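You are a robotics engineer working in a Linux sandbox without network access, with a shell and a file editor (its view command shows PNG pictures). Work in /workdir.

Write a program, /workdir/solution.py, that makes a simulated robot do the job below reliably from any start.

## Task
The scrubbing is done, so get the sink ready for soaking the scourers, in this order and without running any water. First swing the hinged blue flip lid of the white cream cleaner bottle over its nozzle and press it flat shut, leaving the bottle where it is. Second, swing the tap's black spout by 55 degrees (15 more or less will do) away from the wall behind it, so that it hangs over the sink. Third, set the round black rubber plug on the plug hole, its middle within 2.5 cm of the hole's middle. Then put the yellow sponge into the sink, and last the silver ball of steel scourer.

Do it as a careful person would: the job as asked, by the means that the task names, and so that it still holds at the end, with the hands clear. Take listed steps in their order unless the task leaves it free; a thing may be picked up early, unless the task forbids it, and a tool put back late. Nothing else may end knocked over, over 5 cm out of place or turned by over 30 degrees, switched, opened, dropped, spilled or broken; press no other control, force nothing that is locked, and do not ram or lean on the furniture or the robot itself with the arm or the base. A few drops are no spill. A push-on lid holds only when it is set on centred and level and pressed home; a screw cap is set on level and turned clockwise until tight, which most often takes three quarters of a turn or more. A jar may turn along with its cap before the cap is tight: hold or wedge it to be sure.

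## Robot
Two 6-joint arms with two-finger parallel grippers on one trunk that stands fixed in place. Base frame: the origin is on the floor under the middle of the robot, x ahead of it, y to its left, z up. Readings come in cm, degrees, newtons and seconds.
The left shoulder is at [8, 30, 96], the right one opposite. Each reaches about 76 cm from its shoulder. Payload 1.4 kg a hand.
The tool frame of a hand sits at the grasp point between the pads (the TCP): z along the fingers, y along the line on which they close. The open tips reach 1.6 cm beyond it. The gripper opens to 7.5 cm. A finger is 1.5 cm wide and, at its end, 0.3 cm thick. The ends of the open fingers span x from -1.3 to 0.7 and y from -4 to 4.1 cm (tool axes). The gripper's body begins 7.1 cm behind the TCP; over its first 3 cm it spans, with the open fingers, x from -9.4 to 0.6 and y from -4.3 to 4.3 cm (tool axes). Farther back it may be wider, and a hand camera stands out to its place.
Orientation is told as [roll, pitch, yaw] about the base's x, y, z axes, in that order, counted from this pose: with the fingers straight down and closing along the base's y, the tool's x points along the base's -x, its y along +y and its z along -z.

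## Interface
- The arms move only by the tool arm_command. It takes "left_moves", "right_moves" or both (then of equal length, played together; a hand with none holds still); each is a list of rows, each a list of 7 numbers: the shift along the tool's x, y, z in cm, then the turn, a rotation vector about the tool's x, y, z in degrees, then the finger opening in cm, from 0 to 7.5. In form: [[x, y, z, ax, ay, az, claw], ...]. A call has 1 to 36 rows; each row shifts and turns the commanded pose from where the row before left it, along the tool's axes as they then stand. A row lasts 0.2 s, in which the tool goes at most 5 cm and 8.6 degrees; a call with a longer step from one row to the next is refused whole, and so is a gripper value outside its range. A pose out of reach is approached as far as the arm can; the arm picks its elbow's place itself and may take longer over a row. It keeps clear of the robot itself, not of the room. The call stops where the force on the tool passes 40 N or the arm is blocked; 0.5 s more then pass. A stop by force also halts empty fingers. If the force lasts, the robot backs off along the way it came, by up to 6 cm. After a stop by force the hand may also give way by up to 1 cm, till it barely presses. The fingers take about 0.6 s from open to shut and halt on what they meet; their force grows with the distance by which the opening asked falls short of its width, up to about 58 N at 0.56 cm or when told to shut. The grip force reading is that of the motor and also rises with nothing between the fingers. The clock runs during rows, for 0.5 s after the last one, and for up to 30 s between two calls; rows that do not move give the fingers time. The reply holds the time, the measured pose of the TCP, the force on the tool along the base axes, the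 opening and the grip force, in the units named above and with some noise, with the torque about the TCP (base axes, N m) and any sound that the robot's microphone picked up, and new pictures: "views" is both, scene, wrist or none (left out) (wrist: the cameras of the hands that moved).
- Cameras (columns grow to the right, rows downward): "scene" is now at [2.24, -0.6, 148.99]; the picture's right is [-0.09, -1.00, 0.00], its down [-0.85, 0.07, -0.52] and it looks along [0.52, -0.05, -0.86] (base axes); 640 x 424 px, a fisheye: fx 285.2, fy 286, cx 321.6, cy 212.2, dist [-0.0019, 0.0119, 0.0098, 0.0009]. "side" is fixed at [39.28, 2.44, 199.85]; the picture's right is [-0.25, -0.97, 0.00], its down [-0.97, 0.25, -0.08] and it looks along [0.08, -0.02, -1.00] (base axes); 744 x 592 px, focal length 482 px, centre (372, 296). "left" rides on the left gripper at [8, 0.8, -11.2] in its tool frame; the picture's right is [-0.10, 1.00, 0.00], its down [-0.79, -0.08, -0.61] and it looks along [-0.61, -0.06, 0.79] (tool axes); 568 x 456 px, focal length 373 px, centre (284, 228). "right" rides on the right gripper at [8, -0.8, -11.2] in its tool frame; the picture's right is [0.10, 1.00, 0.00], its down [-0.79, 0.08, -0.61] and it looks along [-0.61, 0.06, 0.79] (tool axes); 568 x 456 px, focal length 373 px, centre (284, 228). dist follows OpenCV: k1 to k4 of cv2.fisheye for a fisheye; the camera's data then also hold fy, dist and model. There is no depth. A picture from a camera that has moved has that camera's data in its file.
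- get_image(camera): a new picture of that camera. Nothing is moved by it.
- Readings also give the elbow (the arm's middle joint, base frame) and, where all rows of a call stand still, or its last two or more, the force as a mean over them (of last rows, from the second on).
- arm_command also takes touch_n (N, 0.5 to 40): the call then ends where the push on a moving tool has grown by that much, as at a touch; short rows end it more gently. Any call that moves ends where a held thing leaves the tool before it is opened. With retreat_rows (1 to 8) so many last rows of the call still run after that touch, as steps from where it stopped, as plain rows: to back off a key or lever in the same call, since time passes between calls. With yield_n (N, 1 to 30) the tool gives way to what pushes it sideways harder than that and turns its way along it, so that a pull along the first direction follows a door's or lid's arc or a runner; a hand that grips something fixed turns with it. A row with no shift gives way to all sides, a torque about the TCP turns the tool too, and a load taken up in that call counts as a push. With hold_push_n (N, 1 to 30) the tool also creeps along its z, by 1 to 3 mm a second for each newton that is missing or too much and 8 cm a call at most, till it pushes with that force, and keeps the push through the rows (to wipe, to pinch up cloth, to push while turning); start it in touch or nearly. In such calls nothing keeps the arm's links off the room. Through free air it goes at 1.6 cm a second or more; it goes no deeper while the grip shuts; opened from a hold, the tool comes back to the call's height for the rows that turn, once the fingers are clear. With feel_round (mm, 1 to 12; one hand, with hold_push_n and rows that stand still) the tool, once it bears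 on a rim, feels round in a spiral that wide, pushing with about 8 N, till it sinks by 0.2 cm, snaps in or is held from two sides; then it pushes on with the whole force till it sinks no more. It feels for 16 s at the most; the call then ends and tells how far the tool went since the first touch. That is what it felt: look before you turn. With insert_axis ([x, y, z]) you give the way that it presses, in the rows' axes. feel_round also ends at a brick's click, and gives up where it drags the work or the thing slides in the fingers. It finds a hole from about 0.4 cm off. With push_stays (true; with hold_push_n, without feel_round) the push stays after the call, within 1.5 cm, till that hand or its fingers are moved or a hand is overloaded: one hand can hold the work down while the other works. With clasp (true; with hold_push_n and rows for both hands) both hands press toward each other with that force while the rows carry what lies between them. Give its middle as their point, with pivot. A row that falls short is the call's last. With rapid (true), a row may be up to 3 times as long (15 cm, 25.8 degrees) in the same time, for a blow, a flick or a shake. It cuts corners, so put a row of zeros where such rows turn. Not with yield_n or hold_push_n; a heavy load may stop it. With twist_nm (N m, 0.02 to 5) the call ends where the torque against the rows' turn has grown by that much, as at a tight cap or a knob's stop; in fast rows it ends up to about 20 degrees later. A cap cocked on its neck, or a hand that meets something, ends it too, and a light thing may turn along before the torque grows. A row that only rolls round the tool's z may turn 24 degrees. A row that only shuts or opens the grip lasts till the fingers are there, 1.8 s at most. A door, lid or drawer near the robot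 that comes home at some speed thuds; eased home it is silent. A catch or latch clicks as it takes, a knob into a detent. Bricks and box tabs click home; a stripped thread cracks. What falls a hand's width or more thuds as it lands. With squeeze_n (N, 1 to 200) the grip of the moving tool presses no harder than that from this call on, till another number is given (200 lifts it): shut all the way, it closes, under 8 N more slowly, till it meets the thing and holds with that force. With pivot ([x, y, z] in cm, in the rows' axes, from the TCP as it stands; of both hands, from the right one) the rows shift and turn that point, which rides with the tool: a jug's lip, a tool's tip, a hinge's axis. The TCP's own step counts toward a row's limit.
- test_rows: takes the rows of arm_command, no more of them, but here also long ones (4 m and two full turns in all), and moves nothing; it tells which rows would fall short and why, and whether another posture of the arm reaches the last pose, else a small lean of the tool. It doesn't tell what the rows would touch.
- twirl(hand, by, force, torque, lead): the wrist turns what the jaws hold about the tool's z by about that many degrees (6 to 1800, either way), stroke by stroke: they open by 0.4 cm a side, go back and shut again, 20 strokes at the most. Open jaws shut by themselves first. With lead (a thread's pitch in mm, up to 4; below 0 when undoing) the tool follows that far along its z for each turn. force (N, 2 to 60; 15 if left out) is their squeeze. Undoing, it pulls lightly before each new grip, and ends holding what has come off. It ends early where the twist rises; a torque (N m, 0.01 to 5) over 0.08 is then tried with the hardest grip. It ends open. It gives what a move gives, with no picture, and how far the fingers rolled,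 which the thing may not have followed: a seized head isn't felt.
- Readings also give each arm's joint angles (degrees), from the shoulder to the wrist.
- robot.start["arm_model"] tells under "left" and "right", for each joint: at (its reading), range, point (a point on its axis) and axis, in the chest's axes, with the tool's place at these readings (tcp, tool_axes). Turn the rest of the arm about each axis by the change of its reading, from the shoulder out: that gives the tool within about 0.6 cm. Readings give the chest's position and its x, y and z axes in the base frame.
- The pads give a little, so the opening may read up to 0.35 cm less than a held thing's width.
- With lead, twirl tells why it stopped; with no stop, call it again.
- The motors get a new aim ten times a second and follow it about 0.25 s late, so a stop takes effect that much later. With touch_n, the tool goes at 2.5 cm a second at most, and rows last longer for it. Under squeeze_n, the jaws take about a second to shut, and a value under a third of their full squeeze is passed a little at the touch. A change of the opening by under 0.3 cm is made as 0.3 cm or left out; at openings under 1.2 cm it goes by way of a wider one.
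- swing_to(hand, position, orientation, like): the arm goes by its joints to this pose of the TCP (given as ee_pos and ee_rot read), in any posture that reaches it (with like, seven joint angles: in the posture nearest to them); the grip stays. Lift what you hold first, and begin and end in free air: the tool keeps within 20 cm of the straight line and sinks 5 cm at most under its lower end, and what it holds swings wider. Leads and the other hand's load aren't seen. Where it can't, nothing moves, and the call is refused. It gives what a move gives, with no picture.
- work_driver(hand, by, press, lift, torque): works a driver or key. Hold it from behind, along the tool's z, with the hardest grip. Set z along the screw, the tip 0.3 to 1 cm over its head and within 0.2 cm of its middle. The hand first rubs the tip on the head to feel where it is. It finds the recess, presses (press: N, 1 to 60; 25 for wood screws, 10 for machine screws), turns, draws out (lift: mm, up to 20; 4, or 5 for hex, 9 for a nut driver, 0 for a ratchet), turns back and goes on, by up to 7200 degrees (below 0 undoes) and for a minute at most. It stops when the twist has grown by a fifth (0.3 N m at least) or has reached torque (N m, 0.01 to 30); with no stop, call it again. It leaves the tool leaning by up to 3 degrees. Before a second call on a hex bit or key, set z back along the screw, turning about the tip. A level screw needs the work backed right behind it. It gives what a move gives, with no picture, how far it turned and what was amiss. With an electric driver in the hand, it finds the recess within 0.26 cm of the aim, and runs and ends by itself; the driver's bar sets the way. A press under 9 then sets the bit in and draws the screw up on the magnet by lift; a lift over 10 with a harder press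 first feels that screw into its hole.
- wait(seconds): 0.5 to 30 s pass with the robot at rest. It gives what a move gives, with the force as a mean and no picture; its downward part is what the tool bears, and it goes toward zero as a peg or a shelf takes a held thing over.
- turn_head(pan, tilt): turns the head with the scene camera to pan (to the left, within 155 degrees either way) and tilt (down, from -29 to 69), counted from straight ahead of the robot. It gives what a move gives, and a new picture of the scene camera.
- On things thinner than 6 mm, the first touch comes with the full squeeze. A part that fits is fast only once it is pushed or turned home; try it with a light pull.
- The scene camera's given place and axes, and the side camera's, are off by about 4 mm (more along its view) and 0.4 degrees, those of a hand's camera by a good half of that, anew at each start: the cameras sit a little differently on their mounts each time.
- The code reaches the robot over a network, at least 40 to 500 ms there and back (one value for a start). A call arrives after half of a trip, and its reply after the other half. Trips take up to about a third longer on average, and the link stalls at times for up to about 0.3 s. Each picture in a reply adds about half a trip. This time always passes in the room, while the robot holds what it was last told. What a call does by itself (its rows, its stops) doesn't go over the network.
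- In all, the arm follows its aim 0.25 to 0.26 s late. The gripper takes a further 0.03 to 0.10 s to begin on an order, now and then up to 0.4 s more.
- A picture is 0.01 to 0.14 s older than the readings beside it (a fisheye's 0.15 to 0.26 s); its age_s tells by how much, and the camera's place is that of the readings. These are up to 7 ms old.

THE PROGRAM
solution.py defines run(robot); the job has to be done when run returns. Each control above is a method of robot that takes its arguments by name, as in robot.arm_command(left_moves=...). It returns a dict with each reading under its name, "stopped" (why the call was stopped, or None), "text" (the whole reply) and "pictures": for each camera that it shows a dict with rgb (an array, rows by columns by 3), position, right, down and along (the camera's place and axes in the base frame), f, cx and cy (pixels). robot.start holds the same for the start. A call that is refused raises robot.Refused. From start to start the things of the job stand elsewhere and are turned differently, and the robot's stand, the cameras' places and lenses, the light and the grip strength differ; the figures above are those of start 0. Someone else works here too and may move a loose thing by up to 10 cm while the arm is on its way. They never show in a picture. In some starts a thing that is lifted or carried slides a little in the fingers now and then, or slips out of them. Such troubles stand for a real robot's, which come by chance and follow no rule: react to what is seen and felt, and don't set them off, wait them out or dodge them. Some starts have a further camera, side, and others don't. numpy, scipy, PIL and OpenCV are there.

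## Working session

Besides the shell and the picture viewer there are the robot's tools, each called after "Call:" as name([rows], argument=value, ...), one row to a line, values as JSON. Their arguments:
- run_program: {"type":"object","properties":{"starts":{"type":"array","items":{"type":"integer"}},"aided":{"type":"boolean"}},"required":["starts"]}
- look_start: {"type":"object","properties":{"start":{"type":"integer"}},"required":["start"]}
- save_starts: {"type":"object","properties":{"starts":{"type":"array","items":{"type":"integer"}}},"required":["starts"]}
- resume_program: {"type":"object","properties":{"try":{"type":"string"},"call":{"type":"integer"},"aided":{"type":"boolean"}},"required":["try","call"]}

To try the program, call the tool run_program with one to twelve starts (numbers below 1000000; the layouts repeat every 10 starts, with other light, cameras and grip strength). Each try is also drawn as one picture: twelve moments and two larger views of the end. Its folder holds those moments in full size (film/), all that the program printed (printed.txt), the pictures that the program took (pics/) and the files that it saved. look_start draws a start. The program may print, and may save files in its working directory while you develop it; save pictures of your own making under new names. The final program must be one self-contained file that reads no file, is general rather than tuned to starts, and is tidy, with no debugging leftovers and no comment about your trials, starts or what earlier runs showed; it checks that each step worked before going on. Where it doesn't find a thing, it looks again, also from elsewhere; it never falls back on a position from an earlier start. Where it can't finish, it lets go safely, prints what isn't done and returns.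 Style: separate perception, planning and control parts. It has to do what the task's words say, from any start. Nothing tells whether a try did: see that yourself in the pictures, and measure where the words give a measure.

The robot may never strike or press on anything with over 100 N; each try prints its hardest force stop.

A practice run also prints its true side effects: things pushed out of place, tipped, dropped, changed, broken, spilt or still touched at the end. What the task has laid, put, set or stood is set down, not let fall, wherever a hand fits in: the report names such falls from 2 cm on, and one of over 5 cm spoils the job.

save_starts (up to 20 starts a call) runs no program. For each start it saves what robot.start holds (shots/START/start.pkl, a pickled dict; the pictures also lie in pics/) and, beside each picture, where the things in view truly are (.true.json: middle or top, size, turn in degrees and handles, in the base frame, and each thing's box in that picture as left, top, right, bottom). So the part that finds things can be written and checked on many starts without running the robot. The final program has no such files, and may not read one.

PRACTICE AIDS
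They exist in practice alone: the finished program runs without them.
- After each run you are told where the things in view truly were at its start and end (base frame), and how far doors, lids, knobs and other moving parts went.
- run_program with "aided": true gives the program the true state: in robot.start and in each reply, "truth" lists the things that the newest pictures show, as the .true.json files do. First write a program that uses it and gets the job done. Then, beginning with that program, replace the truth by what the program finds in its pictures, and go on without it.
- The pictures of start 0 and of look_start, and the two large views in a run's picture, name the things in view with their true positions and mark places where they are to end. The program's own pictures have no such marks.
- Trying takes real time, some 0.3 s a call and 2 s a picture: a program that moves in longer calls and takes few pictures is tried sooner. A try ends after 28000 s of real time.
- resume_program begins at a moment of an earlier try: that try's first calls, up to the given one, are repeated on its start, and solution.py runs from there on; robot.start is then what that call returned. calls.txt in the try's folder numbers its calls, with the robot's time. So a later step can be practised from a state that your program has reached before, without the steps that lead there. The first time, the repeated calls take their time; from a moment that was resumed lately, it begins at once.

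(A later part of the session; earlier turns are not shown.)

```bash
cd /workdir && sed -n 1,420p solution.py
```

```text
"""Gets a sink ready for soaking the scourers.

In this order: shut the cleaner's flip lid, swing the spout over the sink, set the plug on the
plug hole, lay the sponge in the sink, lay the steel scourer in the sink.

The head camera tells roughly where the things are. Before each touch the hand's own camera fits
a model of known size to the thing, which tells where it is relative to the fingers.

Units are cm and degrees, in the base frame. A hand pose is [x, y, z, yaw, tilt]: the fingers point
`tilt` degrees up from straight down, toward the heading `yaw`, and always close horizontally.

Parts: geometry, shapes, perception, planning, control, the job.
"""
import re
from contextlib import suppress
from copy import copy
from dataclasses import dataclass, field, replace
from functools import partial
from itertools import dropwhile, product

import cv2
import numpy as np
from scipy.ndimage import map_coordinates
from scipy.sparse.csgraph import dijkstra
from scipy.spatial.transform import Rotation


# ======================================================================================
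# Geometry
# ======================================================================================

UP = np.array([0.0, 0.0, 1.0])
FINGERS_DOWN = np.diag([-1.0, 1.0, -1.0])


def wrap(degrees):
    return (degrees + 180.0) % 360.0 - 180.0


def heading(degrees):
    """The horizontal unit vector(s) of a heading."""
    a = np.radians(degrees)
    return np.stack([np.cos(a), np.sin(a), np.zeros_like(a)], axis=-1)


def bearing(vector):
    """The heading of a vector."""
    return np.degrees(np.arctan2(vector[..., 1], vector[..., 0]))


def apart(a, b):
    """The horizontal distance of two points."""
    return float(np.hypot(a[0] - b[0], a[1] - b[1]))


def turn_z(degrees):
    return Rotation.from_euler("z", degrees, degrees=True).as_matrix()


def circle(radius, z=0.0, count=32):
    return radius * heading(np.arange(count) * 360.0 / count) + z * UP


def pose_at(point, yaw, tilt):
    return np.array([*point, yaw, tilt], dtype=float)


def shifted(pose, shift):
    return pose + np.array([*shift, 0.0, 0.0])


def tool_axes(poses):
    """The tool's x, y and z axes, as columns, for one pose or many."""
    ahead, left = heading(poses[..., 3]), heading(poses[..., 3] + 90.0)
    tilt = np.radians(poses[..., 4:5])
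    x = -np.cos(tilt) * ahead - np.sin(tilt) * UP
    z = np.sin(tilt) * ahead - np.cos(tilt) * UP
    return np.stack([x, left, z], axis=-1)


def backed_off(pose, back, up=0.0):
    """A pose drawn back along its fingers and raised."""
    return shifted(pose, up * UP - back * tool_axes(pose)[:, 2])


def pose_gap(a, b):
    """The length of the way between poses; two degrees of turn count as a centimetre."""
    d = b - a
    return np.maximum(np.linalg.norm(d[..., :3], axis=-1), np.linalg.norm(d[..., 3:], axis=-1) / 2)


class Camera:
    """One picture and the model of the camera that took it."""

    def __init__(self, picture):
        self.rgb = np.asarray(picture["rgb"], dtype=np.float32)
        self.position = np.array(picture["position"], dtype=float)
        self.axes = np.array([picture["right"], picture["down"], picture["along"]], dtype=float)
        self.focal = np.array([picture["f"], picture.get("fy", picture["f"])], dtype=float)
        self.centre = np.array([picture["cx"], picture["cy"]], dtype=float)
        self.fisheye = np.array(picture["dist"]) if picture.get("model") == "fisheye" else None
        self.shape = self.rgb.shape[:2]
        self.hidden = np.zeros(self.shape, dtype=bool)

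    def shrunk(self, factor):
        """The same view in a smaller picture."""
        small = copy(self)
        small.rgb = cv2.resize(self.rgb, None, fx=factor, fy=factor, interpolation=cv2.INTER_AREA)
        small.hidden = cv2.resize(np.float32(self.hidden), None, fx=factor, fy=factor) > 0
        small.shape, small.focal = small.hidden.shape, self.focal * factor
        small.centre = (self.centre + 0.5) * factor - 0.5
        return small

    def _bend(self, angle):
        return angle * np.polyval([*self.fisheye[::-1], 1.0], angle ** 2)

    def project(self, points):
        local = (points - self.position) @ self.axes.T
        if self.fisheye is None:
            scale = 1.0 / np.maximum(local[..., 2], 0.5)
        else:
            radius = np.maximum(np.linalg.norm(local[..., :2], axis=-1), 1e-9)
            scale = self._bend(np.arctan2(radius, local[..., 2])) / radius
        return self.centre + self.focal * local[..., :2] * scale[..., None]

    def rays(self, pixels):
        flat = (np.asarray(pixels, dtype=float) - self.centre) / self.focal
        radius = np.maximum(np.linalg.norm(flat, axis=-1, keepdims=True), 1e-9)
        if self.fisheye is None:
            angle = np.arctan(radius)
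        else:
            angles = np.linspace(0.0, 1.6, 400)
            angle = np.interp(radius, self._bend(angles), angles)
        return np.concatenate([flat / radius * np.sin(angle), np.cos(angle)], axis=-1) @ self.axes

    def on_level(self, pixels, z):
        """Where the rays through these pixels meet a horizontal plane."""
        rays = self.rays(pixels)
        return self.position + rays * (z - self.position[2]) / np.minimum(rays[..., 2:], -1e-3)

    def pixels_per_cm(self, point):
        return self.focal[0] / np.linalg.norm(point - self.position)

    def sees(self, pixels):
        """Which pixels lie in the picture and clear of the robot's own hand."""
        column, row = np.moveaxis(np.round(pixels).astype(int), -1, 0)
        height, width = self.shape
        inside = (column > 1) & (column < width - 2) & (row > 1) & (row < height - 2)
        return inside & ~self.hidden[np.clip(row, 0, height - 1), np.clip(column, 0, width - 1)]


def sample(image, pixels):
    return map_coordinates(image, [pixels[..., 1], pixels[..., 0]], order=1, mode="nearest")


# ======================================================================================
# Shapes: the sizes of the fixtures and of the things. Where they are is measured in each run.
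# ======================================================================================

COUNTER_Z = 86.0
FLOOR_Z = 72.3                          # the bowl's floor
SUNK_Z = 80.0                           # what lies lower than this is down in the bowl
DRAIN_Z = 71.9
DRAIN_RADIUS = 3.6

# The sink unit's own frame: from the plug hole, x toward the back wall, y toward the drainboard.
UNIT_X, UNIT_Y = (-26.5, 31.5), (-27.5, 52.5)
SIDE_WALL_Y = -30.0
BOWL_MIDDLE, BOWL_HALF = np.array([1.2, 0.0]), np.array([18.6, 19.3])
BOWL_CORNER, BOWL_FILLET = 8.3, 4.0
TAP_AT = np.array([22.8, 17.5, 0.0])
FIXTURES = [                            # capsules: end, end, radius
    ((22.8, 17.5, 86), (22.8, 17.5, 98), 2.8),      # tap body
    ((18.5, 17.5, 92), (18.5, 11.0, 98), 2.2),      # tap lever and heat knob
    ((26.4, 0.6, 86), (26.4, 0.6, 96), 4.2),        # dish spray
    ((26.4, -2.0, 105), (26.4, 4.5, 105), 2.2),     # its head
    ((23.4, -13.9, 86), (23.4, -13.9, 98), 3.0),    # hand soap
    ((27.6, 34.1, 86), (27.6, 34.1, 102), 6.0),     # cutlery holder
    ((14.5, 68.6, 90), (14.5, 68.6, 92), 11.0),     # pot
    ((6.5, 61.5, 96), (22.5, 75.5, 96), 3.5),       # its handles
]

SPOUT_SPAN, SPOUT_RADIUS, NOZZLE_RADIUS = 21.7, 0.95, 1.4
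SPOUT_FOOT_Z, SPOUT_BEND_Z = 98.7, 108.3
NOZZLE_Z = (97.25, 105.75)

CAP_Z, CAP_RADIUS, CAP_HEIGHT = 106.6, 1.82, 1.3    # CAP_Z: the cap's top and the lid's hinge
LID_THICKNESS, HINGE_OUT = 0.8, 2.0
OPEN_LID = 120.0
PLUG_RADIUS, PLUG_HEIGHT, DISC_HEIGHT, KNOB_RADIUS, KNOB_HEIGHT = 2.9, 2.65, 0.35, 0.92, 0.55
SCOURER_RADIUS, SCOURER_HEIGHT, SCOURER_SEEN_HEIGHT = 3.6, 3.4, 4.8
SPONGE_HEIGHT = 2.4
SPONGE_OUTLINE = np.array([
    (-5.5, 3.8), (-4.2, 2.6), (-3.5, 1.2), (-3.3, -0.6), (-3.7, -2.4), (-4.8, -5.1), (-3.2, -5.4),
    (0.0, -5.5), (2.8, -5.4), (4.8, -5.1), (5.4, -4.2), (4.9, -2.0), (4.4, 0.0), (4.5, 2.4),
    (4.7, 4.4), (4.0, 5.1), (1.6, 5.6), (-0.6, 5.7), (-2.8, 5.3), (-4.4, 4.6)])
SPONGE_CORNERS = [                      # x, y, and the heading from the corner into the sponge
    (-4.8, -5.1, 32.0), (-5.5, 3.8, -10.0), (5.2, -4.8, 138.0), (4.5, 4.9, -138.0)]
FINGER_OUTLINE = np.array([             # as the hand's camera sees it; tool frame, y from the pad
    (-2.51, 0.0, -1.4), (-1.48, -0.02, 0.03), (-0.77, -0.02, 0.83), (-0.19, -0.04, 1.31), (0.85, -0.07, 1.2),
    (0.98, 0.14, 1.09), (0.96, 0.28, 0.42), (0.96, 0.61, -1.44), (0.97, 0.72, -1.79), (0.97, 1.4, -3.41)])
SIZES = {"plug": (PLUG_RADIUS, PLUG_HEIGHT), "scourer": (SCOURER_RADIUS, SCOURER_HEIGHT),
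         "sponge": (6.5, SPONGE_HEIGHT)}


@dataclass
class Thing:
    """A loose thing: the middle of its underside, and how it is turned."""
    name: str
    base: np.ndarray
    yaw: float = 0.0
    flipped: bool = False
    lean: tuple = (0.0, 0.0)


@dataclass
class Bottle:
    """The cleaner: the middle of its cap's top, the heading to the hinge, the lid's angle."""
    top: np.ndarray
    yaw: float
    angle: float

    @property
    def hinge(self):
        return self.top + HINGE_OUT * heading(self.yaw)

    def on_lid(self, along, out, angle):
        """The point so far along the lid from its hinge and so far out of its rim's plane."""
        a, back = np.radians(angle), heading(self.yaw)
        return (self.hinge + along * (np.sin(a) * UP - np.cos(a) * back)
                + out * (np.cos(a) * UP + np.sin(a) * back))


@dataclass
class Spout:
    """The spout: its upright axis (at z = 0) and its heading from there."""
    pivot: np.ndarray
    yaw: float

    def nozzle(self, z):
        return self.pivot + SPOUT_SPAN * heading(self.yaw) + z * UP

    def line(self, count=13):
        """The middle line of the black tube, from the tap to the nozzle."""
        a, half = np.linspace(0.0, np.pi, count)[:, None], SPOUT_SPAN / 2
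        arch = half * (1 - np.cos(a)) * heading(self.yaw) + (SPOUT_BEND_Z + half * np.sin(a)) * UP
        return np.vstack([self.pivot + SPOUT_FOOT_Z * UP, self.pivot + arch, self.nozzle(NOZZLE_Z[1])])


@dataclass
class Kitchen:
    """What is known of the room: the plug hole, the unit's heading, and what has been seen."""
    drain: np.ndarray
    yaw: float
    spout: Spout = None
    bottle: Bottle = None
    things: dict = field(default_factory=dict)

    def to_unit(self, points):
        return (points - self.drain * [1, 1, 0]) @ turn_z(self.yaw)

    def from_unit(self, points):
        return np.asarray(points, dtype=float) @ turn_z(self.yaw).T + self.drain * [1, 1, 0]

    def past_rim(self, points):
        """How far points lie outside the bowl's rim, seen from above; below 0 inside it."""
        q = np.abs(self.to_unit(points)[..., :2] - BOWL_MIDDLE) - (BOWL_HALF - BOWL_CORNER)
        return np.linalg.norm(np.maximum(q, 0), axis=-1) + np.minimum(q.max(-1), 0) - BOWL_CORNER

    def in_bowl(self, thing):
        return bool(self.past_rim(thing.base) < -1.5 and thing.base[2] < SUNK_Z)

    def capsules(self, ignore):
        """The fixtures and the things that have been seen, but for those named, as capsules."""
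        found = [(self.from_unit(a), self.from_unit(b), r) for a, b, r in FIXTURES]
        if "spout" not in ignore:
            line = np.vstack([self.spout.line(5), self.spout.nozzle(NOZZLE_Z[0] + 1)])
            found += [(a, b, 3.0) for a, b in zip(line, line[1:])]
        if self.bottle is not None:
            top, side = self.bottle.top, heading(self.bottle.yaw + 90.0)
            found += [(top + s * side - 19 * UP, top + s * side - 8.5 * UP, 2.6) for s in (-1.7, 1.7)]
            found.append((top - 8 * UP, top - 3.5 * UP, 2.4))
            if "lid" not in ignore:
                found.append((top - UP, self.bottle.on_lid(2.5, 0.0, self.bottle.angle), 2.6))
        for thing in self.things.values():
            if thing.name not in ignore:
                radius, height = SIZES[thing.name]
                ring = thing.base + circle(radius - height / 2, height / 2, 4)
                found += [(ring[0], ring[2], height / 2 + 0.3), (ring[1], ring[3], height / 2 + 0.3)]
        return found

# ======================================================================================
# Perception: each finder lays a model over a picture and looks for the place where it fits best
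# ======================================================================================

def search(score, guess, spans, steps, rounds=7, cloud=160):
    """The best parameters near a guess, and their score: first a grid, then a shrinking cloud."""
    ticks = [g + np.arange(-(span // step), span // step + 1) * step for g, span, step in zip(guess, spans, steps)]
    tried = np.stack(np.meshgrid(*ticks), axis=-1).reshape(-1, len(guess))
    scores = np.concatenate([score(part) for part in np.array_split(tried, 1 + len(tried) // 4000)])
    middle, spread = tried[np.argmax(scores)], np.diag(np.square(steps, dtype=float))
    random = np.random.default_rng(0)
    for _ in range(rounds):
        tried = np.vstack([middle, random.multivariate_normal(middle, spread, cloud)])
        elite = tried[np.argsort(score(tried))[-cloud // 7:]]
        spread = (elite - middle).T @ (elite - middle) / len(elite) + 0.1 * spread
        middle = elite.mean(axis=0)
    return middle, float(score(middle[None])[0])


def leaning(offsets, leans):
    """Offsets, tipped by angles about x and y: the hand is never quite as level as it reads."""
    turns = Rotation.from_rotvec(np.pad(leans, ((0, 0), (0, 1))), degrees=True)
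    return offsets @ turns.as_matrix().transpose(0, 2, 1)


def lean_cost(leans):
    return np.sum((leans / 40.0) ** 2, axis=-1)


def brightness(camera, blur=0.8):
    return np.log(cv2.GaussianBlur(camera.rgb.mean(axis=2), (0, 0), blur) + 12.0)


def blueness(camera):
    """From -1 to 1: how much each pixel looks like the cap's blue plastic."""
    red, _, blue = np.moveaxis(cv2.GaussianBlur(camera.rgb, (0, 0), 0.6), -1, 0)
    return np.clip(((blue - red) / (blue + red + 25.0) - 0.19) / 0.06, -1.0, 1.0)


def sponginess(camera):
    """From -1 to 1: how much each pixel looks like the yellow sponge, and not the green cloth."""
    rgb = cv2.GaussianBlur(camera.rgb, (0, 0), 0.8) + 4.0
    red, yellow = np.log(rgb[..., 0] / rgb[..., 1]), np.log(rgb[..., 1] / rgb[..., 2])
    grey = (rgb.min(axis=2) > 40) & (rgb.max(axis=2) < 245) & (np.abs(yellow) < 0.35)
    if grey.any():
        red, yellow = red - np.median(red[grey]), yellow - np.median(yellow[grey])
    vivid = (yellow > 0.5) & (rgb[..., 1] > 40)
    greenest = np.percentile(red[vivid], 15) if vivid.any() else 0.0
    limit = greenest + 0.08 if greenest < -0.1 else -0.15
    return np.clip(np.minimum.reduce([(red - limit) / 0.03, (0.2 - red) / 0.03, (yellow - 0.38) / 0.1]), -1, 1)


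def coolness(camera):
    """Higher where the colour is bluer; the steel of the sink is a warm grey."""
    rgb = cv2.GaussianBlur(camera.rgb, (0, 0), 1.2) + 10.0
    return np.log(rgb[..., 2] / rgb[..., 0]) / 0.08


def roughness(camera, grain):
    """How much the picture varies in all directions at once, at about this many pixels."""
    image = brightness(camera, grain / 2)
    dx, dy = (cv2.Sobel(image, cv2.CV_32F, *order) * grain / 8 for order in ((1, 0), (0, 1)))
    xx, xy, yy = (cv2.GaussianBlur(v, (0, 0), 1.5 * grain) for v in (dx * dx, dx * dy, dy * dy))
    return 0.5 * np.log(np.maximum((xx + yy) / 2 - np.hypot((xx - yy) / 2, xy), 0.0) + 1e-5)


def seen_mean(camera, pixels, values):
    """The mean over the last axis of those values whose pixels are in sight."""
    seen = camera.sees(pixels)
    return np.sum(values * seen, axis=-1) / np.maximum(seen.sum(axis=-1), 0.6 * seen.shape[-1])


def mean_at(camera, image, points):
    pixels = camera.project(points)
    return np.sum(sample(image, pixels), axis=-1) / pixels.shape[-2]


def across_rim(camera, image, rims, width):
    """The pixels of closed rims, and how much the image rises outward across them."""
    pixels = camera.project(rims)
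    along = np.roll(pixels, -1, axis=-2) - np.roll(pixels, 1, axis=-2)
    out = along[..., ::-1] * [1, -1] / (np.linalg.norm(along, axis=-1, keepdims=True) + 1e-9)
    out *= width * np.sign(np.sum(out * (pixels - pixels.mean(axis=-2, keepdims=True)), (-2, -1), keepdims=True))
    return pixels, sample(image, pixels + out) - sample(image, pixels - out)


def ball_rims(camera, middles, scale=1.0, count=40):
    """The outline of the scourer, a flattened ball, as the camera sees it at each place."""
    radii = scale * np.array([SCOURER_RADIUS, SCOURER_RADIUS, SCOURER_SEEN_HEIGHT / 2])
    eye = (camera.position - middles) / radii
    far = np.linalg.norm(eye, axis=-1, keepdims=True)
    side = np.cross(eye, UP + [1e-3, 0, 0])
    side /= np.linalg.norm(side, axis=-1, keepdims=True)
    ring = circle(1.0, 0.0, count)[:, :2] @ np.stack([side, np.cross(eye / far, side)], axis=-2)
    size = np.sqrt(np.maximum(1 - 1 / far ** 2, 0.0))
    return middles[:, None] + radii * ((eye / far ** 2)[:, None] + size[:, None] * ring)


class Silhouette:
    """Scores filled outlines by the evidence that they cover."""

    def __init__(self, camera, evidence, middle, radius):
        self.camera = camera
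        pixel, reach = camera.project(middle), radius * camera.pixels_per_cm(middle)
        self.corner = np.clip(pixel - reach, 0, np.array(camera.shape[::-1]) - 2).astype(int)
        end = np.maximum(pixel + reach, self.corner + 2).astype(int)
        window = np.s_[self.corner[1]:end[1], self.corner[0]:end[0]]
        self.zoom = max(1, round(12 / camera.pixels_per_cm(middle)))
        self.evidence = cv2.resize(np.float32(evidence * ~camera.hidden)[window], None, fx=self.zoom, fy=self.zoom)
        self.support = np.maximum(self.evidence, 0)
        self.total = float(self.support.sum()) + 1.0

    def _mask(self, patches):
        mask = np.zeros(self.evidence.shape, np.uint8)
        for patch in patches:
            pixels = np.clip((self.camera.project(patch) - self.corner + 0.5) * self.zoom - 0.5, -2000, 2000)
            for polygon in np.round(pixels * 16).astype(np.int32).reshape(-1, *pixels.shape[-2:]):
                cv2.fillPoly(mask, [polygon], 1, shift=4)
        return mask

    def score(self, patches, mirrored=()):
        """The share of the evidence that is covered, less what is covered and speaks against it.

        The mirrored patches are where steel may show a reflection: they can only add to the share.
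        """
        mask = self._mask(patches)
        covered = cv2.mean(self.evidence, mask)[0] * cv2.countNonZero(mask)
        if mirrored:
            mask = self._mask(mirrored) & ~mask
```

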